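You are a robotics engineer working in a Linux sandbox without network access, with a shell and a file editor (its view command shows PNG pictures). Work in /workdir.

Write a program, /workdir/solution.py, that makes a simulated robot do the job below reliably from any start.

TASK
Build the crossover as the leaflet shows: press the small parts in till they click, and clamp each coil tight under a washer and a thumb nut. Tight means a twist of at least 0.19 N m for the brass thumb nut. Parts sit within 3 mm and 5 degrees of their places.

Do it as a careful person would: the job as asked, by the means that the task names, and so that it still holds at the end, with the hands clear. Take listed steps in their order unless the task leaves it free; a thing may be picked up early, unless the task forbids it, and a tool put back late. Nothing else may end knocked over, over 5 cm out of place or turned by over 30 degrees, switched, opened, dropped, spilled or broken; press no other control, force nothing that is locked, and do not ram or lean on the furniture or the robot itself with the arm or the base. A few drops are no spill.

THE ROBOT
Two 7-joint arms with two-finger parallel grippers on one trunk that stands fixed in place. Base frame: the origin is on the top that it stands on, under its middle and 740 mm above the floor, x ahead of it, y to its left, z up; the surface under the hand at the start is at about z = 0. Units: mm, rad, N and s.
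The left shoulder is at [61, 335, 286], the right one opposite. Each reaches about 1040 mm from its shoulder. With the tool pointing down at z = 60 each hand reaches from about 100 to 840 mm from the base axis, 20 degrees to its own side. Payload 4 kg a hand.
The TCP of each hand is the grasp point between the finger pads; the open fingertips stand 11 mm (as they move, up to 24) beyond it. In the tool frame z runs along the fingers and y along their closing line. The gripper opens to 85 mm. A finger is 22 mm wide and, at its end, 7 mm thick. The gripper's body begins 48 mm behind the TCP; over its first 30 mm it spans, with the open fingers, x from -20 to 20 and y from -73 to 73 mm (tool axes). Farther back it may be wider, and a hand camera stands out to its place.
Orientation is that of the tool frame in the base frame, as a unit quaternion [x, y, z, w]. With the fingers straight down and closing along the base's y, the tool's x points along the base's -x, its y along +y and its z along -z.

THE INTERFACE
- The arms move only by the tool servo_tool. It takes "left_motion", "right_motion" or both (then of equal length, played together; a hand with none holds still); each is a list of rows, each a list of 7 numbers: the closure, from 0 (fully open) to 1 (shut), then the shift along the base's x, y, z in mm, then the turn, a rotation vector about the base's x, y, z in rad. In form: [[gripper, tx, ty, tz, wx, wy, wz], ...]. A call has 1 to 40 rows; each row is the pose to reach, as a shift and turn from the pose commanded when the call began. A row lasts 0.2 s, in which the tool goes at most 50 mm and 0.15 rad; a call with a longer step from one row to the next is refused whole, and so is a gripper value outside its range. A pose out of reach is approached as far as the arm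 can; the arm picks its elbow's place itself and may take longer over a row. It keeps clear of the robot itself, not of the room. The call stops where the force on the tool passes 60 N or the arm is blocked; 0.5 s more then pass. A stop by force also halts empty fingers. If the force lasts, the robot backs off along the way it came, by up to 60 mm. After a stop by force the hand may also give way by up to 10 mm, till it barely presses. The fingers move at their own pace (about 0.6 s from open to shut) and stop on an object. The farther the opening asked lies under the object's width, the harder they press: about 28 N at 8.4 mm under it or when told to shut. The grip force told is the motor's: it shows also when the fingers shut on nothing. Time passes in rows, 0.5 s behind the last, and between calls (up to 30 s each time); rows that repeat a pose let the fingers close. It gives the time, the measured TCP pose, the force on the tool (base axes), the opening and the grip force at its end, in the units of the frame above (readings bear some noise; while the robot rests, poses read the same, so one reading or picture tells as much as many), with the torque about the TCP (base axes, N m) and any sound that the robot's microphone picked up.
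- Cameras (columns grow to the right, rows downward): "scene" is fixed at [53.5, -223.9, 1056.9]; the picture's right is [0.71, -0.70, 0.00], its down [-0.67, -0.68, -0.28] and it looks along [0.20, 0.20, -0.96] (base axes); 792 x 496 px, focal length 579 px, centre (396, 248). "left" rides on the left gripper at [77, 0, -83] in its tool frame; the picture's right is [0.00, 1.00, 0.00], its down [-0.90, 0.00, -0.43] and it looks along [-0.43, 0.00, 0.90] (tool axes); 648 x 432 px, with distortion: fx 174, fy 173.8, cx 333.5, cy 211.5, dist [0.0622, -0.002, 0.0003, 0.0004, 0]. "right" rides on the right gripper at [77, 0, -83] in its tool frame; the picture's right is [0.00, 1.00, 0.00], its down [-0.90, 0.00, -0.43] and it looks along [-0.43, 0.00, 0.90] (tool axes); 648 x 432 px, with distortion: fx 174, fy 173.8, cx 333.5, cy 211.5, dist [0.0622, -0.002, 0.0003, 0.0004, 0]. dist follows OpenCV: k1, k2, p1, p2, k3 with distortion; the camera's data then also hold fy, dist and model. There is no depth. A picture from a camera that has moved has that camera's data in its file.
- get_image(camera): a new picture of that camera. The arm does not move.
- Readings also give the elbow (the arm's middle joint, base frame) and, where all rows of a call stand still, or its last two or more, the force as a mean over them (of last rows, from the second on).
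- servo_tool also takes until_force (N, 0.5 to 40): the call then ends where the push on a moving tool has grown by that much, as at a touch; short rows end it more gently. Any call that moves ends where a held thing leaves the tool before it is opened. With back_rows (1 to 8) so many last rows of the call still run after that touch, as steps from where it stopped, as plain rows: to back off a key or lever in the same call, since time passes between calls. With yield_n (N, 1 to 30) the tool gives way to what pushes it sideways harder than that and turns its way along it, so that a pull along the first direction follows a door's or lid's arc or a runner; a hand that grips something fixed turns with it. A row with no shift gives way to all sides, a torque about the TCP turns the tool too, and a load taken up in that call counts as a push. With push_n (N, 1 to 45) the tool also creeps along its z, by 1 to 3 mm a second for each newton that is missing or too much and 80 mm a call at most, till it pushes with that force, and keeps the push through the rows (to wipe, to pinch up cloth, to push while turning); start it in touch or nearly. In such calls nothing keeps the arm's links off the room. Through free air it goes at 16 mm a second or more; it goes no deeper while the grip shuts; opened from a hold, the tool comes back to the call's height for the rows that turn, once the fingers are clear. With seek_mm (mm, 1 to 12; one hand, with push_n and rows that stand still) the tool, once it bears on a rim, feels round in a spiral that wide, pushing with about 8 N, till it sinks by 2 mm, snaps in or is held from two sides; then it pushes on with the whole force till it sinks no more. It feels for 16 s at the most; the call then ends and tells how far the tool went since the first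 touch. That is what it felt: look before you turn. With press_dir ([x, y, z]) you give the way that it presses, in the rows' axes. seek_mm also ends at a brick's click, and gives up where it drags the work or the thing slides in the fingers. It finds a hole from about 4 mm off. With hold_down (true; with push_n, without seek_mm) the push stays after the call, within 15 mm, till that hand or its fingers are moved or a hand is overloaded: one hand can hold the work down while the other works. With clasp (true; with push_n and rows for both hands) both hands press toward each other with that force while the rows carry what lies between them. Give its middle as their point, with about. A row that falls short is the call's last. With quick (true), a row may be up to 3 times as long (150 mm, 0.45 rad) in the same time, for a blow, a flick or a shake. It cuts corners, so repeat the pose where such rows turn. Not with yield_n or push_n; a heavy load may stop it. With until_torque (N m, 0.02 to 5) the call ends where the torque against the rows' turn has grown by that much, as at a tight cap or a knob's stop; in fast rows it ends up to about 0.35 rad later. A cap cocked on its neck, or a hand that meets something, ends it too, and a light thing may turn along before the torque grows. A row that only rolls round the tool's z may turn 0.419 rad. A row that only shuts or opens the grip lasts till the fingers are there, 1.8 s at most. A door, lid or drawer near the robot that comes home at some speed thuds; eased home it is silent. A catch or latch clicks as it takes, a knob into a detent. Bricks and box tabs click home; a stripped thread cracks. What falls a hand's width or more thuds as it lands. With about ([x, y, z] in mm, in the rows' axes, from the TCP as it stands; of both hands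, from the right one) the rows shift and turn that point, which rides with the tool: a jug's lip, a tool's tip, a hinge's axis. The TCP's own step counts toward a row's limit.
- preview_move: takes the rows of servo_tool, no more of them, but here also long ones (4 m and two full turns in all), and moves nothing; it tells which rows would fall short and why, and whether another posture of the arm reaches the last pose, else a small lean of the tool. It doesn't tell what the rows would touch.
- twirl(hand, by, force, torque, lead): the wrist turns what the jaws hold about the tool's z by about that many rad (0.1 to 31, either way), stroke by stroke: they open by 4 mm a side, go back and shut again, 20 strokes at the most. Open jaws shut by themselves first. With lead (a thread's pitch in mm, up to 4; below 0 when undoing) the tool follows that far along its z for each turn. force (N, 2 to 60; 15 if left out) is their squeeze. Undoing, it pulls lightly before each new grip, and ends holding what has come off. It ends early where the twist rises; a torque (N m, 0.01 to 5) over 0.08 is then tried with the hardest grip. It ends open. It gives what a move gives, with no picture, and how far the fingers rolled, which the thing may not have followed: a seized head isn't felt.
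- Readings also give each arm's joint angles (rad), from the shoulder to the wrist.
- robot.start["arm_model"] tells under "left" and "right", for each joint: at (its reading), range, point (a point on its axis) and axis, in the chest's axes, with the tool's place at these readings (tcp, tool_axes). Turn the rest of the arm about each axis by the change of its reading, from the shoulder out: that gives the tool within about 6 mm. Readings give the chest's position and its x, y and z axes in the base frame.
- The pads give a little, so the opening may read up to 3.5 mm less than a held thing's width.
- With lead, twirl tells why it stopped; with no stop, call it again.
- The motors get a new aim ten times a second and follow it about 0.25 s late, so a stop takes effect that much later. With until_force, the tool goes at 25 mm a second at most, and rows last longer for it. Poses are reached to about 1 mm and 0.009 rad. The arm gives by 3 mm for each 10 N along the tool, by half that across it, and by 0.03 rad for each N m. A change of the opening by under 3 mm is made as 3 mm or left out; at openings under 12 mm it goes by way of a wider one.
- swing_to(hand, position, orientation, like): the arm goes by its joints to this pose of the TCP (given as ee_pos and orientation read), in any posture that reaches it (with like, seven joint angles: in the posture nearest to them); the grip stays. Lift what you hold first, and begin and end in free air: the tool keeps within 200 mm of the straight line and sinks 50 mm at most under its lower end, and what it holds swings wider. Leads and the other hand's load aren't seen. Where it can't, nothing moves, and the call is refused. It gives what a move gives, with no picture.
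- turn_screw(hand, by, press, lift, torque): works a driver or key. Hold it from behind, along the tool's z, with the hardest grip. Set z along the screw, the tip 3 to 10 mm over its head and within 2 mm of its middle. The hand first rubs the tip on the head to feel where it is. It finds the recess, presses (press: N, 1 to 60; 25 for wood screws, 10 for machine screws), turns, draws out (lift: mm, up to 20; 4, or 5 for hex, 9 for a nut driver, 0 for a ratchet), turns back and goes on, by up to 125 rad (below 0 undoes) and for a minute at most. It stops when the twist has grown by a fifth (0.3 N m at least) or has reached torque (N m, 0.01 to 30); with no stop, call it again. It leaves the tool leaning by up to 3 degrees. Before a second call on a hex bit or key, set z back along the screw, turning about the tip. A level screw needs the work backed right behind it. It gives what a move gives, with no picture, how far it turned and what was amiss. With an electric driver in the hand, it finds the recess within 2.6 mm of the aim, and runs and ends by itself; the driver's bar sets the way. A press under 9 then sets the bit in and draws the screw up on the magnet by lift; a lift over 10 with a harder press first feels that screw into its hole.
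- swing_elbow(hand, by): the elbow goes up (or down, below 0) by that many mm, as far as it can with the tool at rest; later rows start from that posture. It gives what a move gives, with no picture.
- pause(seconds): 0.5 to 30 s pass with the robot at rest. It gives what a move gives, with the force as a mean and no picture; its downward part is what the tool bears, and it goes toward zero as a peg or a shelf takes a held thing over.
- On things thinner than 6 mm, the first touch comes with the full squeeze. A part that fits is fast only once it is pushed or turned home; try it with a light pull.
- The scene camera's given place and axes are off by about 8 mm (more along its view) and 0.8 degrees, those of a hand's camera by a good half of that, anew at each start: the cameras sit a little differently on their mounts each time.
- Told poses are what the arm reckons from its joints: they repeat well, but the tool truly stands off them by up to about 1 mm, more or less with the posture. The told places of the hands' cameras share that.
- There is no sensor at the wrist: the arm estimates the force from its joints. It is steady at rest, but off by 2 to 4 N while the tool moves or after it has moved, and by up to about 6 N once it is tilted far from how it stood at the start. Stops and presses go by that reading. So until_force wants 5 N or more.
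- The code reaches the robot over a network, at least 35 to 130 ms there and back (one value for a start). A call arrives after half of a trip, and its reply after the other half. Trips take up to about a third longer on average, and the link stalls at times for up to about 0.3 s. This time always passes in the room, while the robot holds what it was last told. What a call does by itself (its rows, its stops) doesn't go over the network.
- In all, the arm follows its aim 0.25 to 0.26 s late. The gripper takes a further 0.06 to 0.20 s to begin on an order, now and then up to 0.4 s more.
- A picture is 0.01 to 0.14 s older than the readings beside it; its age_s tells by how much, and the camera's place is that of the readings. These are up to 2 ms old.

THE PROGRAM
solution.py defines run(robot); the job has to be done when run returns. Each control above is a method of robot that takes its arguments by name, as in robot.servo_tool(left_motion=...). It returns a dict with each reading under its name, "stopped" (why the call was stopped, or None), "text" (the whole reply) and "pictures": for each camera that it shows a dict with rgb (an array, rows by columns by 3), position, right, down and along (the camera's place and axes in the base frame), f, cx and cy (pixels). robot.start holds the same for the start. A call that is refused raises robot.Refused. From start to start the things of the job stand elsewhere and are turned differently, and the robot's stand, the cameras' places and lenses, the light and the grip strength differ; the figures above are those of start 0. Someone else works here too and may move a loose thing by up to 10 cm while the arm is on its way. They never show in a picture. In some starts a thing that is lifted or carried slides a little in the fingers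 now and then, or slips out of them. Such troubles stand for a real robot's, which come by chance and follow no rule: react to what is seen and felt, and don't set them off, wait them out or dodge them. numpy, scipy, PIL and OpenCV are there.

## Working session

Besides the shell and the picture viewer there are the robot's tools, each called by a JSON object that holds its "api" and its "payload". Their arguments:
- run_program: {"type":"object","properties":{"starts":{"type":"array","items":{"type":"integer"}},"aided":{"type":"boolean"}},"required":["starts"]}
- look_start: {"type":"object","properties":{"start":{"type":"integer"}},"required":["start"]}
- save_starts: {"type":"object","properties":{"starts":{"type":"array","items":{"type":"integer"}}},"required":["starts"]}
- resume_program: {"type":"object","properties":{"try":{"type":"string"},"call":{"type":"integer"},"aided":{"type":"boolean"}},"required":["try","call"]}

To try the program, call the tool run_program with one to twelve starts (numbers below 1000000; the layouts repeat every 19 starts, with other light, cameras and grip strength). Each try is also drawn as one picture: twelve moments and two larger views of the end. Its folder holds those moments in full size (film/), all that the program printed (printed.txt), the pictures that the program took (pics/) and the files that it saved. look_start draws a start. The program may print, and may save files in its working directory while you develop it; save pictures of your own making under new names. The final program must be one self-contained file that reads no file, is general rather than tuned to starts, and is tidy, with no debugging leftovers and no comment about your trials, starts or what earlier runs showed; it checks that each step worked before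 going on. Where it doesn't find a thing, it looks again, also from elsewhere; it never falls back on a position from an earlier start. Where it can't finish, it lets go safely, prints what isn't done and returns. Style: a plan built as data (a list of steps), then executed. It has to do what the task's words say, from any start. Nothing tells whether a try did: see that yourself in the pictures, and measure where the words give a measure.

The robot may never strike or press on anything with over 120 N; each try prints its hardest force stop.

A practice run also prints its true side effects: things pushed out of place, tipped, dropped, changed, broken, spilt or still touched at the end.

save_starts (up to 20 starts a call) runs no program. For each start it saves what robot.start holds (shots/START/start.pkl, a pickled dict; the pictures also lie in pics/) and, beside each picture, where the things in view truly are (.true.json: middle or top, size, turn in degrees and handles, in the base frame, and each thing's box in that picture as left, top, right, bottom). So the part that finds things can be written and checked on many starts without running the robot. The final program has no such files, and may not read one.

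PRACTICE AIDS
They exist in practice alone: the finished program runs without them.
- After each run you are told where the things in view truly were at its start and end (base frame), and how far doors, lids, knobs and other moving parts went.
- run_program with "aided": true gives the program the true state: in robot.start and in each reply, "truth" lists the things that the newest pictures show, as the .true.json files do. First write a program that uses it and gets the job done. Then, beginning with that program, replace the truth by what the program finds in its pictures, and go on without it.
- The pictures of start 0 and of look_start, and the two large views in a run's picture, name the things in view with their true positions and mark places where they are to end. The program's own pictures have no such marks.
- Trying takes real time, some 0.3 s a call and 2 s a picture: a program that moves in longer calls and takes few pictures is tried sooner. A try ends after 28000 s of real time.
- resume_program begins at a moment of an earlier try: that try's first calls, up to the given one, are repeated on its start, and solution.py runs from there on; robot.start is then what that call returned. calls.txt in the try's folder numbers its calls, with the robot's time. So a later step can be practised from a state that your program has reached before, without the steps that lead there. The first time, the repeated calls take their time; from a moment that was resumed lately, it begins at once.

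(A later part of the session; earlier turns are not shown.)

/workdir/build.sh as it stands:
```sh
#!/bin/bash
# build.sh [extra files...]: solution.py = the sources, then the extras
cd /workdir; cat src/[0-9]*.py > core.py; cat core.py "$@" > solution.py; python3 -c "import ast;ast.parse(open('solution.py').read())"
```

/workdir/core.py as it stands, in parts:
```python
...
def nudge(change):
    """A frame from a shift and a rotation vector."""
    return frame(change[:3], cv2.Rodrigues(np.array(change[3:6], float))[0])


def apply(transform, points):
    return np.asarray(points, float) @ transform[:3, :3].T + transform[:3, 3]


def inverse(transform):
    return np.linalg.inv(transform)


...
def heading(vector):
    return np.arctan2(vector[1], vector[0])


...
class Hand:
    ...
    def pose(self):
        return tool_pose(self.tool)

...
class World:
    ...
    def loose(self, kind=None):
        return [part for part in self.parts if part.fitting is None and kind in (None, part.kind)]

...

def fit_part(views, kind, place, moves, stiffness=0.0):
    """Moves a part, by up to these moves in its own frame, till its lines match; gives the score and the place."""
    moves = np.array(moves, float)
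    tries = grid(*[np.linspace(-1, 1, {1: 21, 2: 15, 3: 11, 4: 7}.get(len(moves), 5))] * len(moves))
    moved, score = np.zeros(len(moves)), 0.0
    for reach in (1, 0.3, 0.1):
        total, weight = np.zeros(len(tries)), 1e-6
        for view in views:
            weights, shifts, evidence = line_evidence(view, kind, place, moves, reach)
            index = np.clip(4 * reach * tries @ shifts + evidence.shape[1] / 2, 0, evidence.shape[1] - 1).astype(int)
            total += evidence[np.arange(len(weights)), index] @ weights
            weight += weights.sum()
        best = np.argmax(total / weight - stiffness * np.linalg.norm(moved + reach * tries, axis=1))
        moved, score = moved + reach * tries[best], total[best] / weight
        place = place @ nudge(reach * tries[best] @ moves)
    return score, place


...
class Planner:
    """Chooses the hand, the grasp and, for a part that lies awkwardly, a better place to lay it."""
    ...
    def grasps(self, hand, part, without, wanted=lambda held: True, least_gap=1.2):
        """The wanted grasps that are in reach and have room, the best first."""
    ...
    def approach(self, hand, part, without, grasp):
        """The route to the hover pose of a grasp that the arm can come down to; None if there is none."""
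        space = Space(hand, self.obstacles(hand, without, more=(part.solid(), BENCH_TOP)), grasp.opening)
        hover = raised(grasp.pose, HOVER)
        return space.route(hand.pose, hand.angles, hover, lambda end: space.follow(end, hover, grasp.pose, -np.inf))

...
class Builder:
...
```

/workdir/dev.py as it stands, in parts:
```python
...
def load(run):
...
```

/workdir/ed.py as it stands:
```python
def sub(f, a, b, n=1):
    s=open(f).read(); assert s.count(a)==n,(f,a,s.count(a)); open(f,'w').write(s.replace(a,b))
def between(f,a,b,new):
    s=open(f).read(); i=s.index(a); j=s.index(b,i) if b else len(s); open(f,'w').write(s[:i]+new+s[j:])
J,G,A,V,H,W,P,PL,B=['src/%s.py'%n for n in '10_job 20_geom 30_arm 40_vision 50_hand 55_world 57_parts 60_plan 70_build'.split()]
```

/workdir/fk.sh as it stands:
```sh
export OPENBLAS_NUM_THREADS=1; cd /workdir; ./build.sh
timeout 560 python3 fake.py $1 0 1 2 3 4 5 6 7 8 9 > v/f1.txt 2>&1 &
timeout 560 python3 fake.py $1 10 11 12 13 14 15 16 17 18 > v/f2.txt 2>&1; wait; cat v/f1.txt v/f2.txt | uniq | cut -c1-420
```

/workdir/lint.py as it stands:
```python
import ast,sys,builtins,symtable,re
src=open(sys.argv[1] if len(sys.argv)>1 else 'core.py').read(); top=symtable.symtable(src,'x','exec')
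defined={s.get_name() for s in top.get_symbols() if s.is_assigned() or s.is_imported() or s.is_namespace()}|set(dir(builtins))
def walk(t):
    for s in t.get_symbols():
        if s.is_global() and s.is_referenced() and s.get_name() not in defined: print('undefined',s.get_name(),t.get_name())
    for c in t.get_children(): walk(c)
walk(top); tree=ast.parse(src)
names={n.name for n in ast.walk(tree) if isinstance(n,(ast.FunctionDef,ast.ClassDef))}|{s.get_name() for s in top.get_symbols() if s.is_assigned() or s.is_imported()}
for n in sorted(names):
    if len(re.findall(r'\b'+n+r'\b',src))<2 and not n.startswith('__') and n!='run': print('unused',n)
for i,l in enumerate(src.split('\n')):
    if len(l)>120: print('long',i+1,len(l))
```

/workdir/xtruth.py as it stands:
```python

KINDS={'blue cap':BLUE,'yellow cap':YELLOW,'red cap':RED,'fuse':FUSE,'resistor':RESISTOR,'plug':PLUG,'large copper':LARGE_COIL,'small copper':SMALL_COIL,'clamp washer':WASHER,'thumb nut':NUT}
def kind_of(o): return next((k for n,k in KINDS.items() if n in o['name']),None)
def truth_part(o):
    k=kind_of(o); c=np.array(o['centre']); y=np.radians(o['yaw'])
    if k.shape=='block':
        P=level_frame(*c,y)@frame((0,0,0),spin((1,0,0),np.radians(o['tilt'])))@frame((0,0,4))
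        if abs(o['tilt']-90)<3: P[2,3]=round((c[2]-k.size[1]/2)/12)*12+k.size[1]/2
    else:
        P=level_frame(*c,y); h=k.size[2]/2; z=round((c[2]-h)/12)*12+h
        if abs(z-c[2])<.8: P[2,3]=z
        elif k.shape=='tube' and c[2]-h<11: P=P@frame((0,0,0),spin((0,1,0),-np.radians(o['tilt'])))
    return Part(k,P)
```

```bash
cd /workdir && python3 - <<'EOF'
from ed import *
sub(P,'def fit_part(views, kind, place, moves, stiffness=0.0):','def fit_part(views, kind, place, moves):')
sub(P,'''    moved, score = np.zeros(len(moves)), 0.0
''','')
sub(P,'''        best = np.argmax(total / weight - stiffness * np.linalg.norm(moved + reach * tries, axis=1))
        moved, score = moved + reach * tries[best], total[best] / weight
        place = place @ nudge(reach * tries[best] @ moves)
    return score, place''','''        place = place @ nudge(reach * tries[total.argmax()] @ moves)
    return total.max() / weight, place''')
EOF
./build.sh xtruth.py xlog.py xspy.py; python3 lint.py; cat t55.py; python3 t55.py; cat p15.sh; bash p15.sh | cut -c1-200
```

```text
import os,runpy
from t34 import *
b0,h=builder('030_start44',([],85),143); L,vs=load('030_start44'); os.chdir('/tmp')
S=runpy.run_path('/workdir/solution.py'); S=S['Builder'].search.__globals__
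r=R(); r.start=b0.rig.readings; b=S['Builder'](r); b.world=S['World'](b0.world.board); b.world.leaflet,b.world.leaflet_half=b0.world.leaflet,b0.world.leaflet_half; b.planner=S['Planner'](b.rig,b.world)
for x in b.rig.hands: b.choose_berth(x); x.mount,x.board=L['cal'][x.name]
for q in b0.world.parts:
    p=S['Part'](q.kind,q.place); p.fitting=q.fitting; p.doubted=q.kind==LARGE_COIL; b.world.parts.append(p)
V=[v for v in vs[143:175] if v.caller=='look_over']
def look_over(hand,point,height=250,turn=0): return min(V,key=lambda v:np.linalg.norm((v.eye-point)[:2]))
b.look_over=look_over
b.search(LARGE_COIL); print([(p.middle,p.awkward) for p in b.world.loose(LARGE_COIL)]); m=b.choose_move(PLAN[8]); print(m.grasp.gap)
print(open('trace.txt').read())
[(array([414.41, -45.62,  36.95]), True)]
2.6096605846759076
    UPDATE 5 2.2s 421MB ['?resistor'] {'large coil': 1}
    LEADS large coil [[66.0, 24.0, 36.0]] 9s
    INSPECT large coil 5 1.15 awk [66. 24. 36.] [0.8 0.  0.6] true[ 1.7  0.4 -2.9] tilt 50 2s

(python3 t15.py 0 1 2 3 4 5 6 7 8 > v/c1.txt & python3 t15.py 9 10 11 12 13 14 15 16 > v/c2.txt; wait; cat v/c1.txt v/c2.txt)
022_start2 14 75 6.0s min 0.55 med [0.71 0.76 0.08 0.44] ghosts small  0.07 [  77. -492.   10.] large  0.05 [  72. -492.   13.]
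  MB 264
022_start3 14 79 5.7s min 0.59 med [0.7  0.53 0.13 0.49] ghosts fuse 0.10 [-159. -506.    7.] large  0.08 [-449. -105.   14.]
   resistor 0.67 rival 0.68 ('fuse', array([0., 0., 1.])) d [ 0.19 -0.48  0.  ] a 0 at [ 390.31 -309.94    6.5 ]
023_start4 14 71 5.0s min 0.49 med [0.67 0.55 0.06 0.42] ghosts resist 0.43 [  63. -445.    7.] resist 0.28 [  65. -444.    7.]
   fuse 0.49 rival 0.16 ('resistor', array([0., 1., 0.])) d [-0.11  0.36  0.  ] a 3 at [ 186. -264.    6.]
022_start5 14 63 4.1s min 0.52 med [0.75 0.93 0.21 0.43] ghosts resist 0.18 [  66. -443.    6.] fuse 0.16 [  54. -446.    6.]
023_start6 14 61 4.3s min 0.50 med [0.71 0.45 0.09 0.41] ghosts fuse 0.33 [  65. -440.    6.] resist 0.18 [  77. -453.    7.]
023_start7 14 82 5.7s min 0.52 med [0.67 0.47 0.1  0.42] ghosts fuse 0.32 [  65. -442.    6.] resist 0.23 [ 79. 145.   6.]
   resistor 0.58 rival 0.77 ('fuse', array([0., 0., 1.])) d [-0.63 -0.09  0.  ] a 2 at [  80.   -130.14    6.5 ]
022_start8 14 66 4.8s min 0.50 med [0.72 0.7  0.22 0.45] ghosts large  0.19 [201. 347.  13.] small  0.15 [191. 335.  10.]
   resistor 0.74 rival 0.72 ('fuse', array([0., 0., 1.])) d [-0.38 -0.12  0.  ] a 1 at [ 175.05 -147.37    6.5 ]
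   fuse 0.50 rival 0.18 ('washer', array([0., 0., 1.])) d [ 0.13 -0.11  0.  ] a 8 at [233.  17.   6.]
023_start9 14 86 5.4s min 0.54 med [0.72 0.86 0.12 0.43] ghosts resist 0.17 [-144. -526.    6.] fuse 0.12 [-143. -521.    6.]
   thumb nut 0.58 rival 0.57 ('washer', array([0., 0., 1.])) d [ 1.28 -0.25  0.  ] a 0 at [471.  419.    7.5]
023_start10 14 74 4.2s min 0.54 med [0.71 0.53 0.05 0.47] ghosts fuse 0.25 [-160. -446.    6.] resist 0.24 [ 74. 134.   7.]
   resistor 0.55 rival 0.72 ('fuse', array([0., 0., 1.])) d [ 0.47 -0.68  0.  ] a 2 at [ 353.32 -416.03    6.5 ]
023_start11 14 85 5.6s min 0.54 med [0.77 0.9  0.21 0.45] ghosts small  0.12 [323. -80.  23.] small  0.10 [324. -65.  23.]
  MB 261
023_start12 14 63 5.5s min 0.51 med [0.73 0.74 0.12 0.4 ] ghosts
   small coil 0.65 rival 0.16 ('large coil', array([0., 0., 1.])) d [-2.89  3.03  0.  ] a 0 at [-106.  108.   10.]
023_start13 14 84 5.6s min 0.41 med [0.67 1.46 0.21 0.35] ghosts resist 0.19 [ 76. 157.   7.] resist 0.17 [ 79. 157.   7.]
   resistor 0.58 rival 0.70 ('fuse', array([0., 0., 1.])) d [-0.81 -0.    0.  ] a 0 at [467.04  83.44   6.5 ]
   fuse 0.41 rival 0.12 ('resistor', array([0., 1., 0.])) d [-1.57 -0.49  0.  ] a 0 at [ 194. -362.    6.]
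023_start14 14 51 4.4s min 0.56 med [0.76 0.4  0.12 0.45] ghosts large  0.13 [318.  94.  25.] large  0.06 [ 103. -487.   13.]
022_start15 14 76 5.0s min 0.53 med [0.71 0.51 0.05 0.44] ghosts resist 0.30 [111. 154.   6.] resist 0.26 [111. 154.   6.]
   red capacitor 0.53 rival 0.00 ('',) d [-2.28 -0.04 -7.  ] a 21 at [ 285. -298.   20.]
023_start16 14 88 5.7s min 0.52 med [0.68 0.65 0.07 0.4 ] ghosts resist 0.23 [ 46. 155.   7.] resist 0.19 [ 46. 155.   7.]
   thumb nut 0.62 rival 0.72 ('washer', array([0., 0., 1.])) d [ 0.87 -0.32  0.  ] a 0 at [126.  265.    7.5]
023_start17 14 90 4.8s min 0.52 med [0.67 0.72 0.2  0.44] ghosts fuse 0.37 [ 115. -455.    8.] resist 0.32 [ 115. -454.    8.]
   resistor 0.79 rival 0.73 ('fuse', array([0., 0., 1.])) d [-0.13 -0.73  0.  ] a 0 at [ 410.37 -103.95    6.5 ]
   resistor 0.71 rival 0.78 ('fuse', array([0., 0., 1.])) d [ 0.54 -0.45  0.  ] a 1 at [ 385.12 -312.61    6.5 ]
023_start18 14 73 5.5s min 0.47 med [0.6  0.72 0.25 0.32] ghosts resist 0.25 [  70. -480.    7.] fuse 0.16 [  72. -476.    6.]
   resistor 0.49 rival 0.64 ('fuse', array([0., 0., 1.])) d [0.07 0.66 0.  ] a 1 at [ 111.56 -158.68    6.5 ]
   fuse 0.47 rival 0.18 ('washer', array([0., 0., 1.])) d [-0.17  0.9   0.  ] a 2 at [219. -79.   6.]
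   small coil 0.49 rival 0.12 ('large coil', array([0., 0., 1.])) d [0.53 0.1  0.  ] a 0 at [287. 200.  10.]
   thumb nut 0.48 rival 0.22 ('yellow capacitor', array([0., 0., 1.])) d [-0.35  0.34  0.  ] a 0 at [203.  -35.    7.5]
```

```bash
cd /workdir && bash fk.sh 2 | cut -c1-250; ./build.sh xtruth.py xlog.py xspy.py
```

```text
0 2 7s sim 522 *yell resi(r1.9) term(r2.0) *term
1 2 8s sim 571 *red *resi *resi
2 2 12s sim 707 *resi *term(r1.4) *term term(r1.8) *wash
3 2 14s sim 682 *resi *resi *term *term
4 2 10s sim 574 resi(r2.0) resi(r2.1) *fuse *term(r2.3) *term
5 2 9s sim 583 none *term(r1.6) *thum
6 2 9s sim 555 *resi *resi
7 2 22s sim 634 *resi *resi[10s] term[6s] *term
8 2 85s sim 661 *red *resi *resi *term(r2.0) *term(r1.6)[75s]
9 2 22s sim 703 *resi *resi *term *term
10 2 12s sim 666 *blue(r2.0) *resi *resi *term(r2.1) *term
11 2 10s sim 721 *resi *resi *term *term none
12 2 80s sim 675 *yell resi(r2.5) *resi *term *larg[10s] none FAIL '62s' washer [225.29 306.79   4.  ]
13 2 9s sim 639 *yell *resi term(r1.9) *term
14 2 12s sim 635 *resi *term *term *wash
15 2 11s sim 652 *yell *resi *term *smal *wash
16 2 10s sim 617 yell(r1.6) *resi *resi *term *term
17 2 7s sim 582 *red resi(r1.9) *resi *term
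18 2 9s sim 514 none *term
```

```bash
cd /workdir && cat > t65.py <<'EOF'
from dev import *
rd,w,step,hs=pickle.load(open(sys.argv[1],'rb'))
class R: pass
r=R(); r.start=pickle.load(open(f"shots/{sys.argv[1].split('_')[1]}/start.pkl",'rb')); b=Builder(r); b.rig.readings=rd; b.world=w; b.planner=Planner(b.rig,w)
for h,d in zip(b.rig.hands,hs): h.__dict__.update(d)
B=inverse(w.board); p=w.loose(step.kind)[0]; print(apply(B,p.middle),'leaflet',apply(B,w.leaflet[:3,3]),heading((B@w.leaflet)[:3,0]))
for q in w.loose(): print(q.kind.name,q.middle-p.middle)
for h in b.rig.hands:
    for lg in (1.2,-2,-8):
        G=b.planner.grasps(h,p,p,least_gap=lg); print(h.name,lg,len(G),[(g.pose[3:5].round(1).tolist(),round(g.gap,1),bool(b.planner.approach(h,p,p,g))) for g in G[:4]])
EOF
python3 t65.py v/fail_12_2_wash.pkl
```

```text
[-237.32  186.02    4.  ] leaflet [  6.28 251.73   0.  ] 1.0146536357569526e-17
washer [0. 0. 0.]
thumb nut [-62.07 -98.66   3.5 ]
thumb nut [ -94.97 -127.87    3.5 ]
left 1.2 1 [([-4.3, -1.0], 7.0, False)]
left -2 1 [([-4.3, -1.0], 7.0, False)]
left -8 2 [([-4.3, -1.0], 7.0, False), ([-2.0, -0.9], np.float64(-7.9), False)]
right 1.2 2 [([-3.9, -0.3], 7.0, False), ([-0.8, 0.3], 7.0, False)]
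right -2 32 [([-3.9, -0.3], 7.0, False), ([-0.8, 0.3], 7.0, False), ([-0.8, 0.0], np.float64(0.5), False), ([-3.9, 0.0], np.float64(-0.1), False)]
right -8 49 [([-3.9, -0.3], 7.0, False), ([-0.8, 0.3], 7.0, False), ([-0.8, 0.0], np.float64(0.5), False), ([-3.9, 0.0], np.float64(-0.1), False)]
```

{"api": "run_program", "payload": {"starts": [80,81,82,83,84,85,86,87,88,89,90,91]}}

```text
start 80: the program ran to its end; ended at 1146 s after 452 calls; force stops 0; side effects: none; picture: runs/034_start80/film.png
truly, at the start (base frame, mm): large copper coil middle [333.0, 247.0, 13.0], turned 89.0 degrees; nylon clamp washer middle [432.0, 355.0, 4.0], turned -145.0 degrees; small copper coil middle [321.0, 337.0, 10.0], turned -169.0 degrees; nylon clamp washer middle [471.0, 306.0, 4.0], turned -2.0 degrees; brass thumb nut middle [267.0, -25.0, 8.0], turned 23.0 degrees; brass thumb nut middle [408.0, 199.0, 8.0], turned -81.0 degrees; red capacitor middle [543.0, -326.0, 13.0], turned 84.0 degrees; yellow capacitor middle [206.0, -135.0, 10.0], turned -76.0 degrees; blue capacitor middle [573.0, -282.0, 8.0], turned 170.0 degrees; cartridge fuse middle [186.0, -264.0, 6.0], turned -7.0 degrees; ceramic resistor middle [478.0, -145.0, 7.0], turned -99.0 degrees; ceramic resistor middle [523.0, -243.0, 7.0], turned -97.0 degrees; terminal plug middle [389.0, -139.0, 8.0], turned 149.0 degrees; terminal plug middle [561.0, -394.0, 8.0], turned 122.0 degrees; spine board middle [390.0, -436.0, 50.0], turned 0.0 degrees; end board middle [390.0, -472.0, 50.0], turned 0.0 degrees
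truly, at the end (base frame, mm): large copper coil middle [429.0, 100.0, 25.0], turned 21.0 degrees; nylon clamp washer middle [434.0, -62.0, 36.0], turned -146.0 degrees; small copper coil middle [433.0, -62.0, 22.0], turned 168.0 degrees; nylon clamp washer middle [429.0, 100.0, 42.0], turned -2.0 degrees; brass thumb nut middle [434.0, -62.0, 47.0], turned 179.0 degrees; brass thumb nut middle [428.0, 100.0, 53.0], turned -107.0 degrees; red capacitor middle [448.0, 21.0, 29.0], turned 90.0 degrees; yellow capacitor middle [402.0, 20.0, 26.0], turned -90.0 degrees; blue capacitor middle [361.0, 21.0, 24.0], turned -90.0 degrees; cartridge fuse middle [332.0, -62.0, 22.0], turned -90.0 degrees; ceramic resistor middle [369.0, 100.0, 25.0], turned 90.0 degrees; ceramic resistor middle [378.0, -62.0, 24.0], turned -90.0 degrees; terminal plug middle [326.0, 100.0, 26.0], turned -90.0 degrees; terminal plug middle [323.0, 21.0, 26.0], turned -90.0 degrees; deflector board middle [340.0, -544.0, 50.0], turned 0.0 degrees; long divider middle [390.0, -508.0, 50.0], turned 0.0 degrees
The crossover is built.
real 1801 s; sim 1145.6

start 81: the program ran to its end; ended at 1171 s after 473 calls; force stops 0; side effects: none; picture: runs/034_start81/film.png
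truly, at the start (base frame, mm): large copper coil middle [239.0, 111.0, 13.0], turned -73.0 degrees; nylon clamp washer middle [232.0, 200.0, 4.0], turned 65.0 degrees; small copper coil middle [151.0, 332.0, 10.0], turned -115.0 degrees; nylon clamp washer middle [605.0, 295.0, 4.0], turned 127.0 degrees; brass thumb nut middle [259.0, 292.0, 8.0], turned 76.0 degrees; brass thumb nut middle [233.0, 346.0, 8.0], turned -163.0 degrees; red capacitor middle [258.0, 3.0, 13.0], turned -120.0 degrees; yellow capacitor middle [445.0, -274.0, 22.0], turned 82.0 degrees; blue capacitor middle [537.0, -302.0, 8.0], turned -156.0 degrees; cartridge fuse middle [355.0, -318.0, 18.0], turned -2.0 degrees; ceramic resistor middle [147.0, -219.0, 7.0], turned 135.0 degrees; ceramic resistor middle [221.0, -254.0, 7.0], turned 110.0 degrees; terminal plug middle [303.0, -373.0, 8.0], turned -42.0 degrees; terminal plug middle [246.0, -121.0, 8.0], turned -89.0 degrees; leaflet middle [617.0, 40.0, 133.0], turned -90.0 degrees; spine board middle [390.0, -436.0, 50.0], turned 0.0 degrees
truly, at the end (base frame, mm): large copper coil middle [429.0, 99.0, 25.0], turned -141.0 degrees; nylon clamp washer middle [429.0, 100.0, 42.0], turned 87.0 degrees; small copper coil middle [433.0, -62.0, 22.0], turned -93.0 degrees; nylon clamp washer middle [433.0, -62.0, 36.0], turned 15.0 degrees; brass thumb nut middle [428.0, 100.0, 53.0], turned 140.0 degrees; brass thumb nut middle [434.0, -62.0, 47.0], turned -140.0 degrees; red capacitor middle [448.0, 21.0, 29.0], turned -90.0 degrees; yellow capacitor middle [402.0, 20.0, 26.0], turned 90.0 degrees; blue capacitor middle [361.0, 21.0, 24.0], turned -90.0 degrees; cartridge fuse middle [332.0, -62.0, 22.0], turned 90.0 degrees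; ceramic resistor middle [378.0, -62.0, 24.0], turned 90.0 degrees; ceramic resistor middle [369.0, 100.0, 24.0], turned -90.0 degrees; terminal plug middle [323.0, 20.0, 26.0], turned -90.0 degrees; terminal plug middle [326.0, 100.0, 26.0], turned 90.0 degrees; deflector board middle [340.0, -544.0, 50.0], turned 0.0 degrees; long divider middle [390.0, -508.0, 50.0], turned 0.0 degrees
The crossover is built.
real 1884 s; sim 1171.4

start 82: the program ran to its end; ended at 1760 s after 710 calls; force stops 0; side effects: none; picture: runs/034_start82/film.png
truly, at the start (base frame, mm): large copper coil middle [403.0, 394.0, 13.0], turned 5.0 degrees; nylon clamp washer middle [419.0, 318.0, 4.0], turned -166.0 degrees; small copper coil middle [296.0, 310.0, 10.0], turned -159.0 degrees; nylon clamp washer middle [246.0, -20.0, 4.0], turned 83.0 degrees; brass thumb nut middle [109.0, 227.0, 8.0], turned 145.0 degrees; brass thumb nut middle [298.0, 189.0, 8.0], turned 138.0 degrees; red capacitor middle [470.0, -370.0, 13.0], turned 65.0 degrees; yellow capacitor middle [463.0, -273.0, 22.0], turned 139.0 degrees; blue capacitor middle [248.0, -72.0, 8.0], turned -62.0 degrees; cartridge fuse middle [338.0, -249.0, 18.0], turned -165.0 degrees; ceramic resistor middle [211.0, -336.0, 7.0], turned 92.0 degrees; ceramic resistor middle [247.0, -150.0, 7.0], turned 93.0 degrees; terminal plug middle [181.0, -180.0, 8.0], turned 4.0 degrees; terminal plug middle [296.0, -345.0, 8.0], turned -53.0 degrees; spine board middle [390.0, -436.0, 50.0], turned 0.0 degrees; end board middle [390.0, -472.0, 50.0], turned 0.0 degrees
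truly, at the end (base frame, mm): large copper coil middle [428.0, 100.0, 25.0], turned -63.0 degrees; nylon clamp washer middle [428.0, 100.0, 42.0], turned 126.0 degrees; small copper coil middle [434.0, -62.0, 22.0], turned -91.0 degrees; nylon clamp washer middle [434.0, -62.0, 36.0], turned 61.0 degrees; brass thumb nut middle [434.0, -62.0, 47.0], turned -172.0 degrees; brass thumb nut middle [428.0, 100.0, 53.0], turned 135.0 degrees; red capacitor middle [448.0, 21.0, 29.0], turned 90.0 degrees; yellow capacitor middle [402.0, 20.0, 26.0], turned -90.0 degrees; blue capacitor middle [361.0, 21.0, 24.0], turned -90.0 degrees; cartridge fuse middle [332.0, -62.0, 22.0], turned -90.0 degrees; ceramic resistor middle [378.0, -62.0, 25.0], turned -90.0 degrees; ceramic resistor middle [369.0, 100.0, 25.0], turned -90.0 degrees; terminal plug middle [326.0, 100.0, 26.0], turned -90.0 degrees; terminal plug middle [323.0, 20.0, 26.0], turned -90.0 degrees; deflector board middle [340.0, -544.0, 50.0], turned 0.0 degrees; long divider middle [390.0, -508.0, 50.0], turned 0.0 degrees
2 A: the fuse doesn't click in
The crossover is built.
real 2406 s; sim 1759.6

start 83: the program ran to its end; ended at 1392 s after 538 calls; force stops 0; side effects: none; picture: runs/034_start83/film.png
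truly, at the start (base frame, mm): large copper coil middle [252.0, 63.0, 13.0], turned -59.0 degrees; nylon clamp washer middle [305.0, 384.0, 4.0], turned -145.0 degrees; small copper coil middle [309.0, 201.0, 10.0], turned 149.0 degrees; nylon clamp washer middle [177.0, 325.0, 4.0], turned 163.0 degrees; brass thumb nut middle [474.0, 316.0, 8.0], turned -99.0 degrees; brass thumb nut middle [449.0, 215.0, 8.0], turned 137.0 degrees; red capacitor middle [430.0, -355.0, 13.0], turned 150.0 degrees; yellow capacitor middle [479.0, -285.0, 22.0], turned -94.0 degrees; blue capacitor middle [447.0, -224.0, 20.0], turned 179.0 degrees; cartridge fuse middle [374.0, -144.0, 6.0], turned -117.0 degrees; ceramic resistor middle [173.0, -313.0, 7.0], turned 20.0 degrees; ceramic resistor middle [76.0, -130.0, 7.0], turned 88.0 degrees; terminal plug middle [574.0, -372.0, 8.0], turned 48.0 degrees; terminal plug middle [604.0, -231.0, 8.0], turned 131.0 degrees; spine board middle [390.0, -436.0, 50.0], turned 0.0 degrees; end board middle [390.0, -472.0, 50.0], turned 0.0 degrees
truly, at the end (base frame, mm): large copper coil middle [428.0, 100.0, 25.0], turned -81.0 degrees; nylon clamp washer middle [428.0, 101.0, 42.0], turned -32.0 degrees; small copper coil middle [434.0, -62.0, 22.0], turned 126.0 degrees; nylon clamp washer middle [433.0, -61.0, 36.0], turned -174.0 degrees; brass thumb nut middle [434.0, -62.0, 47.0], turned 35.0 degrees; brass thumb nut middle [428.0, 100.0, 53.0], turned 45.0 degrees; red capacitor middle [448.0, 21.0, 29.0], turned 90.0 degrees; yellow capacitor middle [402.0, 20.0, 26.0], turned -90.0 degrees; blue capacitor middle [361.0, 21.0, 24.0], turned -90.0 degrees; cartridge fuse middle [332.0, -61.0, 22.0], turned -90.0 degrees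; ceramic resistor middle [378.0, -62.0, 24.0], turned -90.0 degrees; ceramic resistor middle [369.0, 100.0, 25.0], turned -90.0 degrees; terminal plug middle [323.0, 20.0, 26.0], turned -90.0 degrees; terminal plug middle [326.0, 100.0, 26.0], turned -90.0 degrees; deflector board middle [340.0, -544.0, 50.0], turned 0.0 degrees; long divider middle [390.0, -508.0, 50.0], turned 0.0 degrees
R2: the left hand fell short
R2: the fingers didn't get the resistor squarely
The crossover is built.
real 2114 s; sim 1391.7

start 84: the program ran to its end; ended at 1495 s after 634 calls; force stops 0; side effects: none; picture: runs/034_start84/film.png
truly, at the start (base frame, mm): large copper coil middle [94.0, 65.0, 13.0], turned -164.0 degrees; nylon clamp washer middle [223.0, 174.0, 4.0], turned -174.0 degrees; small copper coil middle [249.0, 340.0, 10.0], turned -86.0 degrees; nylon clamp washer middle [195.0, 39.0, 4.0], turned 41.0 degrees; brass thumb nut middle [319.0, 405.0, 8.0], turned 159.0 degrees; brass thumb nut middle [166.0, 196.0, 8.0], turned -149.0 degrees; red capacitor middle [408.0, -388.0, 13.0], turned -2.0 degrees; yellow capacitor middle [209.0, -354.0, 10.0], turned 88.0 degrees; blue capacitor middle [496.0, -309.0, 8.0], turned -114.0 degrees; cartridge fuse middle [233.0, 17.0, 6.0], turned 51.0 degrees; ceramic resistor middle [179.0, -148.0, 7.0], turned -99.0 degrees; ceramic resistor middle [477.0, -169.0, 7.0], turned 149.0 degrees; terminal plug middle [117.0, -4.0, 8.0], turned -143.0 degrees; terminal plug middle [255.0, -363.0, 8.0], turned -105.0 degrees; leaflet middle [568.0, 95.0, 133.0], turned -99.0 degrees; crossover board middle [340.0, 20.0, 27.0], turned -90.0 degrees
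truly, at the end (base frame, mm): large copper coil middle [378.0, 100.0, 25.0], turned 150.0 degrees; nylon clamp washer middle [379.0, 99.0, 42.0], turned -130.0 degrees; small copper coil middle [383.0, -62.0, 22.0], turned -20.0 degrees; nylon clamp washer middle [383.0, -62.0, 36.0], turned -50.0 degrees; brass thumb nut middle [384.0, -62.0, 47.0], turned 39.0 degrees; brass thumb nut middle [378.0, 100.0, 53.0], turned -91.0 degrees; red capacitor middle [398.0, 19.0, 29.0], turned 90.0 degrees; yellow capacitor middle [352.0, 20.0, 26.0], turned 90.0 degrees; blue capacitor middle [311.0, 21.0, 24.0], turned 90.0 degrees; cartridge fuse middle [282.0, -63.0, 22.0], turned 90.0 degrees; ceramic resistor middle [319.0, 100.0, 24.0], turned -90.0 degrees; ceramic resistor middle [328.0, -62.0, 24.0], turned 90.0 degrees; terminal plug middle [276.0, 100.0, 26.0], turned -90.0 degrees; terminal plug middle [273.0, 20.0, 26.0], turned -90.0 degrees; deflector board middle [290.0, -544.0, 50.0], turned 0.0 degrees; long divider middle [340.0, -508.0, 50.0], turned 0.0 degrees
R2: the resistor doesn't find its way in
R2: the resistor doesn't find its way in
R2: the resistor doesn't find its way in
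The crossover is built.
real 2453 s; sim 1494.6

start 85: the program ran to its end; ended at 1205 s after 459 calls; force stops 0; side effects: none; picture: runs/034_start85/film.png
truly, at the start (base frame, mm): large copper coil middle [317.0, 241.0, 13.0], turned 82.0 degrees; nylon clamp washer middle [192.0, 217.0, 4.0], turned 82.0 degrees; small copper coil middle [221.0, 363.0, 10.0], turned 2.0 degrees; nylon clamp washer middle [439.0, 311.0, 4.0], turned -7.0 degrees; brass thumb nut middle [472.0, 419.0, 8.0], turned -116.0 degrees; brass thumb nut middle [189.0, 60.0, 8.0], turned 25.0 degrees; red capacitor middle [257.0, -93.0, 13.0], turned 90.0 degrees; yellow capacitor middle [197.0, -56.0, 10.0], turned -92.0 degrees; blue capacitor middle [346.0, -182.0, 20.0], turned 95.0 degrees; cartridge fuse middle [469.0, -74.0, 6.0], turned 99.0 degrees; ceramic resistor middle [321.0, -311.0, 7.0], turned -66.0 degrees; ceramic resistor middle [521.0, -237.0, 7.0], turned 126.0 degrees; terminal plug middle [380.0, -321.0, 8.0], turned -60.0 degrees; terminal plug middle [603.0, -277.0, 8.0], turned 126.0 degrees; leaflet middle [594.0, 46.0, 133.0], turned -90.0 degrees; crossover board middle [340.0, 70.0, 27.0], turned -90.0 degrees
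truly, at the end (base frame, mm): large copper coil middle [378.0, 149.0, 25.0], turned 60.0 degrees; nylon clamp washer middle [383.0, -12.0, 36.0], turned 172.0 degrees; small copper coil middle [383.0, -13.0, 22.0], turned 91.0 degrees; brass thumb nut middle [384.0, -12.0, 47.0], turned 16.0 degrees; red capacitor middle [398.0, 70.0, 29.0], turned 90.0 degrees; yellow capacitor middle [352.0, 70.0, 26.0], turned -90.0 degrees; blue capacitor middle [311.0, 71.0, 24.0], turned -90.0 degrees; cartridge fuse middle [282.0, -11.0, 22.0], turned -90.0 degrees; ceramic resistor middle [328.0, -12.0, 24.0], turned -90.0 degrees; terminal plug middle [276.0, 150.0, 26.0], turned -90.0 degrees; terminal plug middle [273.0, 70.0, 26.0], turned -90.0 degrees; deflector board middle [290.0, -494.0, 50.0], turned 0.0 degrees; beech brace post middle [410.0, -494.0, 50.0], turned 90.0 degrees; mortised side panel middle [340.0, -720.0, 8.0], turned -90.0 degrees; long divider middle [340.0, -458.0, 50.0], turned 0.0 degrees; scrap tray middle [422.0, 695.0, 14.0], turned -90.0 degrees
The crossover is built.
real 1815 s; sim 1205.2

start 86: the program ran to its end; ended at 1221 s after 494 calls; force stops 0; side effects: none; picture: runs/034_start86/film.png
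truly, at the start (base frame, mm): large copper coil middle [482.0, 283.0, 13.0], turned -178.0 degrees; nylon clamp washer middle [309.0, 249.0, 4.0], turned 41.0 degrees; small copper coil middle [265.0, 148.0, 10.0], turned 66.0 degrees; nylon clamp washer middle [270.0, 356.0, 4.0], turned -45.0 degrees; brass thumb nut middle [405.0, 266.0, 8.0], turned -67.0 degrees; brass thumb nut middle [357.0, 180.0, 8.0], turned 31.0 degrees; red capacitor middle [409.0, -313.0, 25.0], turned 22.0 degrees; yellow capacitor middle [311.0, -288.0, 22.0], turned 166.0 degrees; blue capacitor middle [252.0, -419.0, 8.0], turned 24.0 degrees; cartridge fuse middle [161.0, -45.0, 6.0], turned 105.0 degrees; ceramic resistor middle [563.0, -376.0, 7.0], turned -11.0 degrees; ceramic resistor middle [357.0, -419.0, 7.0], turned -138.0 degrees; terminal plug middle [199.0, -197.0, 8.0], turned 28.0 degrees; terminal plug middle [175.0, -338.0, 8.0], turned 123.0 degrees; leaflet middle [567.0, -24.0, 133.0], turned -87.0 degrees; crossover board middle [340.0, -30.0, 27.0], turned -90.0 degrees
truly, at the end (base frame, mm): large copper coil middle [378.0, 51.0, 25.0], turned 137.0 degrees; nylon clamp washer middle [378.0, 51.0, 42.0], turned 41.0 degrees; small copper coil middle [384.0, -112.0, 22.0], turned 66.0 degrees; nylon clamp washer middle [385.0, -111.0, 36.0], turned 23.0 degrees; brass thumb nut middle [384.0, -112.0, 47.0], turned 66.0 degrees; brass thumb nut middle [378.0, 50.0, 53.0], turned -64.0 degrees; red capacitor middle [398.0, -29.0, 29.0], turned 90.0 degrees; yellow capacitor middle [352.0, -30.0, 26.0], turned -90.0 degrees; blue capacitor middle [311.0, -30.0, 24.0], turned -90.0 degrees; cartridge fuse middle [282.0, -111.0, 22.0], turned 90.0 degrees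; ceramic resistor middle [328.0, -111.0, 24.0], turned -90.0 degrees; ceramic resistor middle [319.0, 51.0, 24.0], turned -90.0 degrees; terminal plug middle [273.0, -30.0, 26.0], turned -90.0 degrees; terminal plug middle [276.0, 50.0, 26.0], turned -90.0 degrees; deflector board middle [290.0, -594.0, 50.0], turned 0.0 degrees; tall thumb nut middle [399.0, 782.0, 79.0], turned -90.0 degrees
R2: the resistor doesn't find its way in
The crossover is built.
real 1997 s; sim 1220.7

start 87: the program ran to its end; ended at 1381 s after 558 calls; force stops 0; side effects: none; picture: runs/034_start87/film.png
truly, at the start (base frame, mm): large copper coil middle [251.0, 324.0, 13.0], turned 31.0 degrees; nylon clamp washer middle [150.0, 48.0, 4.0], turned -59.0 degrees; small copper coil middle [429.0, 459.0, 10.0], turned -15.0 degrees; nylon clamp washer middle [48.0, 238.0, 4.0], turned -32.0 degrees; brass thumb nut middle [353.0, 319.0, 8.0], turned 51.0 degrees; brass thumb nut middle [176.0, 232.0, 8.0], turned -105.0 degrees; red capacitor middle [512.0, -237.0, 13.0], turned 103.0 degrees; yellow capacitor middle [281.0, -226.0, 22.0], turned 173.0 degrees; blue capacitor middle [185.0, 95.0, 8.0], turned 179.0 degrees; cartridge fuse middle [299.0, -337.0, 6.0], turned -11.0 degrees; ceramic resistor middle [169.0, -29.0, 7.0], turned 51.0 degrees; ceramic resistor middle [128.0, -229.0, 7.0], turned -161.0 degrees; terminal plug middle [136.0, -159.0, 8.0], turned -38.0 degrees; terminal plug middle [78.0, -23.0, 8.0], turned 122.0 degrees; leaflet middle [579.0, 34.0, 133.0], turned -93.0 degrees; spine board middle [340.0, -386.0, 50.0], turned 0.0 degrees
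truly, at the end (base frame, mm): large copper coil middle [378.0, 150.0, 25.0], turned 121.0 degrees; nylon clamp washer middle [378.0, 150.0, 42.0], turned -37.0 degrees; small copper coil middle [383.0, -12.0, 22.0], turned -106.0 degrees; nylon clamp washer middle [383.0, -12.0, 36.0], turned 58.0 degrees; brass thumb nut middle [378.0, 150.0, 53.0], turned -41.0 degrees; brass thumb nut middle [384.0, -12.0, 47.0], turned -39.0 degrees; red capacitor middle [398.0, 71.0, 29.0], turned -90.0 degrees; yellow capacitor middle [352.0, 70.0, 26.0], turned 90.0 degrees; blue capacitor middle [311.0, 69.0, 24.0], turned 90.0 degrees; cartridge fuse middle [282.0, -13.0, 22.0], turned -90.0 degrees; ceramic resistor middle [319.0, 150.0, 24.0], turned 90.0 degrees; ceramic resistor middle [328.0, -12.0, 24.0], turned 90.0 degrees; terminal plug middle [273.0, 70.0, 26.0], turned -90.0 degrees; terminal plug middle [276.0, 150.0, 26.0], turned 90.0 degrees; deflector board middle [290.0, -494.0, 50.0], turned 0.0 degrees; beech brace post middle [410.0, -494.0, 50.0], turned 90.0 degrees
R1: the resistor doesn't find its way in
The crossover is built.
real 2048 s; sim 1381.2

start 88: the program ran to its end; ended at 1648 s after 666 calls; force stops 0; side effects: none; picture: runs/034_start88/film.png
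truly, at the start (base frame, mm): large copper coil middle [205.0, 391.0, 13.0], turned -135.0 degrees; nylon clamp washer middle [78.0, -71.0, 4.0], turned -109.0 degrees; nylon clamp washer middle [174.0, 315.0, 4.0], turned 45.0 degrees; brass thumb nut middle [204.0, 190.0, 8.0], turned -25.0 degrees; brass thumb nut middle [112.0, 150.0, 8.0], turned -135.0 degrees; red capacitor middle [613.0, -98.0, 13.0], turned -114.0 degrees; yellow capacitor middle [549.0, -232.0, 10.0], turned 37.0 degrees; blue capacitor middle [330.0, -295.0, 8.0], turned 174.0 degrees; cartridge fuse middle [626.0, -182.0, 6.0], turned 86.0 degrees; ceramic resistor middle [525.0, -306.0, 7.0], turned 129.0 degrees; ceramic resistor middle [463.0, -37.0, 7.0], turned -168.0 degrees; terminal plug middle [156.0, -197.0, 8.0], turned -172.0 degrees; terminal plug middle [316.0, -361.0, 8.0], turned -122.0 degrees; leaflet middle [444.0, 181.0, 133.0], turned -45.0 degrees; spine board middle [584.0, -315.0, 50.0], turned 45.0 degrees; end board middle [610.0, -341.0, 50.0], turned 45.0 degrees
truly, at the end (base frame, mm): nylon clamp washer middle [232.0, 90.0, 42.0], turned -132.0 degrees; small copper coil middle [351.0, -21.0, 22.0], turned 64.0 degrees; red capacitor middle [303.0, 47.0, 29.0], turned -45.0 degrees; yellow capacitor middle [270.0, 15.0, 26.0], turned 135.0 degrees; blue capacitor middle [241.0, -13.0, 24.0], turned -45.0 degrees; cartridge fuse middle [278.0, -92.0, 22.0], turned 135.0 degrees; ceramic resistor middle [311.0, -60.0, 25.0], turned -45.0 degrees; ceramic resistor middle [190.0, 49.0, 24.0], turned -45.0 degrees; terminal plug middle [160.0, 18.0, 26.0], turned -45.0 degrees; terminal plug middle [214.0, -41.0, 26.0], turned -45.0 degrees
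2 A: the fingers didn't get the fuse squarely
The crossover is built.
real 2390 s; sim 1647.8

start 89: the program ran to its end; ended at 1208 s after 470 calls; force stops 0; side effects: none; picture: runs/034_start89/film.png
truly, at the start (base frame, mm): large copper coil middle [351.0, 200.0, 13.0], turned -33.0 degrees; nylon clamp washer middle [156.0, 129.0, 4.0], turned 115.0 degrees; small copper coil middle [93.0, 42.0, 10.0], turned -49.0 degrees; nylon clamp washer middle [491.0, 350.0, 4.0], turned 169.0 degrees; brass thumb nut middle [291.0, 322.0, 8.0], turned 94.0 degrees; brass thumb nut middle [421.0, 237.0, 8.0], turned -67.0 degrees; red capacitor middle [362.0, -385.0, 13.0], turned 47.0 degrees; yellow capacitor middle [440.0, -382.0, 10.0], turned -97.0 degrees; blue capacitor middle [480.0, -318.0, 8.0], turned -28.0 degrees; cartridge fuse middle [194.0, -362.0, 6.0], turned -74.0 degrees; ceramic resistor middle [471.0, 84.0, 7.0], turned -82.0 degrees; terminal plug middle [210.0, 18.0, 8.0], turned -159.0 degrees; terminal plug middle [135.0, -60.0, 8.0], turned 8.0 degrees; leaflet middle [594.0, 79.0, 133.0], turned -90.0 degrees; crossover board middle [340.0, 20.0, 27.0], turned -90.0 degrees; spine board middle [340.0, -436.0, 50.0], turned 0.0 degrees
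truly, at the end (base frame, mm): large copper coil middle [378.0, 100.0, 25.0], turned -60.0 degrees; nylon clamp washer middle [379.0, 100.0, 42.0], turned -155.0 degrees; small copper coil middle [384.0, -62.0, 22.0], turned -117.0 degrees; nylon clamp washer middle [384.0, -62.0, 36.0], turned 78.0 degrees; brass thumb nut middle [384.0, -62.0, 47.0], turned 133.0 degrees; brass thumb nut middle [378.0, 100.0, 53.0], turned -97.0 degrees; red capacitor middle [398.0, 19.0, 29.0], turned 90.0 degrees; yellow capacitor middle [352.0, 20.0, 26.0], turned -90.0 degrees; blue capacitor middle [311.0, 21.0, 24.0], turned 90.0 degrees; cartridge fuse middle [282.0, -63.0, 22.0], turned -90.0 degrees; ceramic resistor middle [319.0, 100.0, 24.0], turned -90.0 degrees; ceramic resistor middle [328.0, -62.0, 24.0], turned -90.0 degrees; terminal plug middle [276.0, 100.0, 26.0], turned -90.0 degrees; terminal plug middle [273.0, 20.0, 26.0], turned -90.0 degrees; deflector board middle [290.0, -544.0, 50.0], turned 0.0 degrees; long divider middle [340.0, -508.0, 50.0], turned 0.0 degrees
The crossover is built.
real 1907 s; sim 1208.0

start 90: the program ran to its end; ended at 1123 s after 444 calls; force stops 0; side effects: none; picture: runs/034_start90/film.png
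truly, at the start (base frame, mm): large copper coil middle [203.0, 72.0, 13.0], turned -156.0 degrees; nylon clamp washer middle [210.0, 458.0, 4.0], turned -97.0 degrees; small copper coil middle [532.0, 469.0, 10.0], turned -31.0 degrees; nylon clamp washer middle [305.0, 293.0, 4.0], turned -42.0 degrees; brass thumb nut middle [471.0, 286.0, 8.0], turned 59.0 degrees; brass thumb nut middle [508.0, 395.0, 8.0], turned -81.0 degrees; red capacitor middle [235.0, -16.0, 13.0], turned 74.0 degrees; yellow capacitor middle [406.0, -254.0, 10.0], turned 145.0 degrees; blue capacitor middle [296.0, -145.0, 20.0], turned 87.0 degrees; cartridge fuse middle [457.0, -157.0, 18.0], turned 109.0 degrees; ceramic resistor middle [182.0, -65.0, 7.0], turned 89.0 degrees; ceramic resistor middle [203.0, -177.0, 7.0], turned -102.0 degrees; terminal plug middle [652.0, -192.0, 8.0], turned 95.0 degrees; terminal plug middle [319.0, -265.0, 8.0], turned 7.0 degrees; leaflet middle [644.0, 126.0, 133.0], turned -89.0 degrees; spine board middle [390.0, -336.0, 50.0], turned 0.0 degrees
truly, at the end (base frame, mm): large copper coil middle [428.0, 200.0, 25.0], turned -156.0 degrees; nylon clamp washer middle [434.0, 38.0, 36.0], turned -52.0 degrees; small copper coil middle [434.0, 38.0, 22.0], turned -77.0 degrees; nylon clamp washer middle [428.0, 200.0, 42.0], turned 48.0 degrees; brass thumb nut middle [428.0, 201.0, 53.0], turned -40.0 degrees; brass thumb nut middle [434.0, 39.0, 47.0], turned 1.0 degrees; red capacitor middle [448.0, 121.0, 29.0], turned 90.0 degrees; yellow capacitor middle [402.0, 121.0, 26.0], turned -90.0 degrees; blue capacitor middle [361.0, 121.0, 24.0], turned 90.0 degrees; cartridge fuse middle [332.0, 39.0, 22.0], turned -90.0 degrees; ceramic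 resistor middle [369.0, 201.0, 25.0], turned 90.0 degrees; ceramic resistor middle [378.0, 38.0, 24.0], turned -90.0 degrees; terminal plug middle [323.0, 120.0, 26.0], turned -90.0 degrees; terminal plug middle [326.0, 201.0, 26.0], turned 90.0 degrees; mortised side panel middle [390.0, -670.0, 8.0], turned -90.0 degrees; deflector board middle [340.0, -444.0, 50.0], turned 0.0 degrees
The crossover is built.
real 1708 s; sim 1122.5

start 91: the program ran to its end; ended at 1247 s after 486 calls; force stops 0; side effects: none; picture: runs/034_start91/film.png
truly, at the start (base frame, mm): large copper coil middle [360.0, 285.0, 13.0], turned 71.0 degrees; nylon clamp washer middle [211.0, 252.0, 4.0], turned 127.0 degrees; small copper coil middle [333.0, 454.0, 10.0], turned 3.0 degrees; nylon clamp washer middle [274.0, 115.0, 4.0], turned -8.0 degrees; brass thumb nut middle [495.0, 349.0, 8.0], turned 65.0 degrees; brass thumb nut middle [284.0, 250.0, 8.0], turned -54.0 degrees; red capacitor middle [285.0, -298.0, 20.0], turned 91.0 degrees; yellow capacitor middle [229.0, -234.0, 10.0], turned -17.0 degrees; blue capacitor middle [519.0, -193.0, 8.0], turned 107.0 degrees; cartridge fuse middle [463.0, -267.0, 18.0], turned 10.0 degrees; ceramic resistor middle [482.0, -104.0, 7.0], turned 171.0 degrees; ceramic resistor middle [225.0, -9.0, 7.0], turned -169.0 degrees; terminal plug middle [593.0, -287.0, 8.0], turned 118.0 degrees; terminal plug middle [143.0, -127.0, 8.0], turned -158.0 degrees; leaflet middle [639.0, 86.0, 133.0], turned -89.0 degrees; crossover board middle [390.0, 70.0, 27.0], turned -90.0 degrees
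truly, at the end (base frame, mm): large copper coil middle [428.0, 150.0, 25.0], turned 4.0 degrees; nylon clamp washer middle [434.0, -12.0, 36.0], turned -166.0 degrees; small copper coil middle [434.0, -12.0, 22.0], turned -19.0 degrees; nylon clamp washer middle [428.0, 150.0, 42.0], turned -8.0 degrees; brass thumb nut middle [434.0, -12.0, 47.0], turned -26.0 degrees; brass thumb nut middle [428.0, 150.0, 53.0], turned -57.0 degrees; red capacitor middle [448.0, 69.0, 29.0], turned -90.0 degrees; yellow capacitor middle [402.0, 70.0, 26.0], turned -90.0 degrees; blue capacitor middle [361.0, 71.0, 24.0], turned -90.0 degrees; cartridge fuse middle [332.0, -11.0, 22.0], turned 90.0 degrees; ceramic resistor middle [378.0, -12.0, 24.0], turned -90.0 degrees; ceramic resistor middle [369.0, 150.0, 24.0], turned -90.0 degrees; terminal plug middle [323.0, 70.0, 26.0], turned -90.0 degrees; terminal plug middle [326.0, 150.0, 26.0], turned -90.0 degrees; deflector board middle [340.0, -494.0, 50.0], turned 0.0 degrees; mortised side panel middle [390.0, -720.0, 8.0], turned -90.0 degrees
The crossover is built.
real 1884 s; sim 1247.3
```

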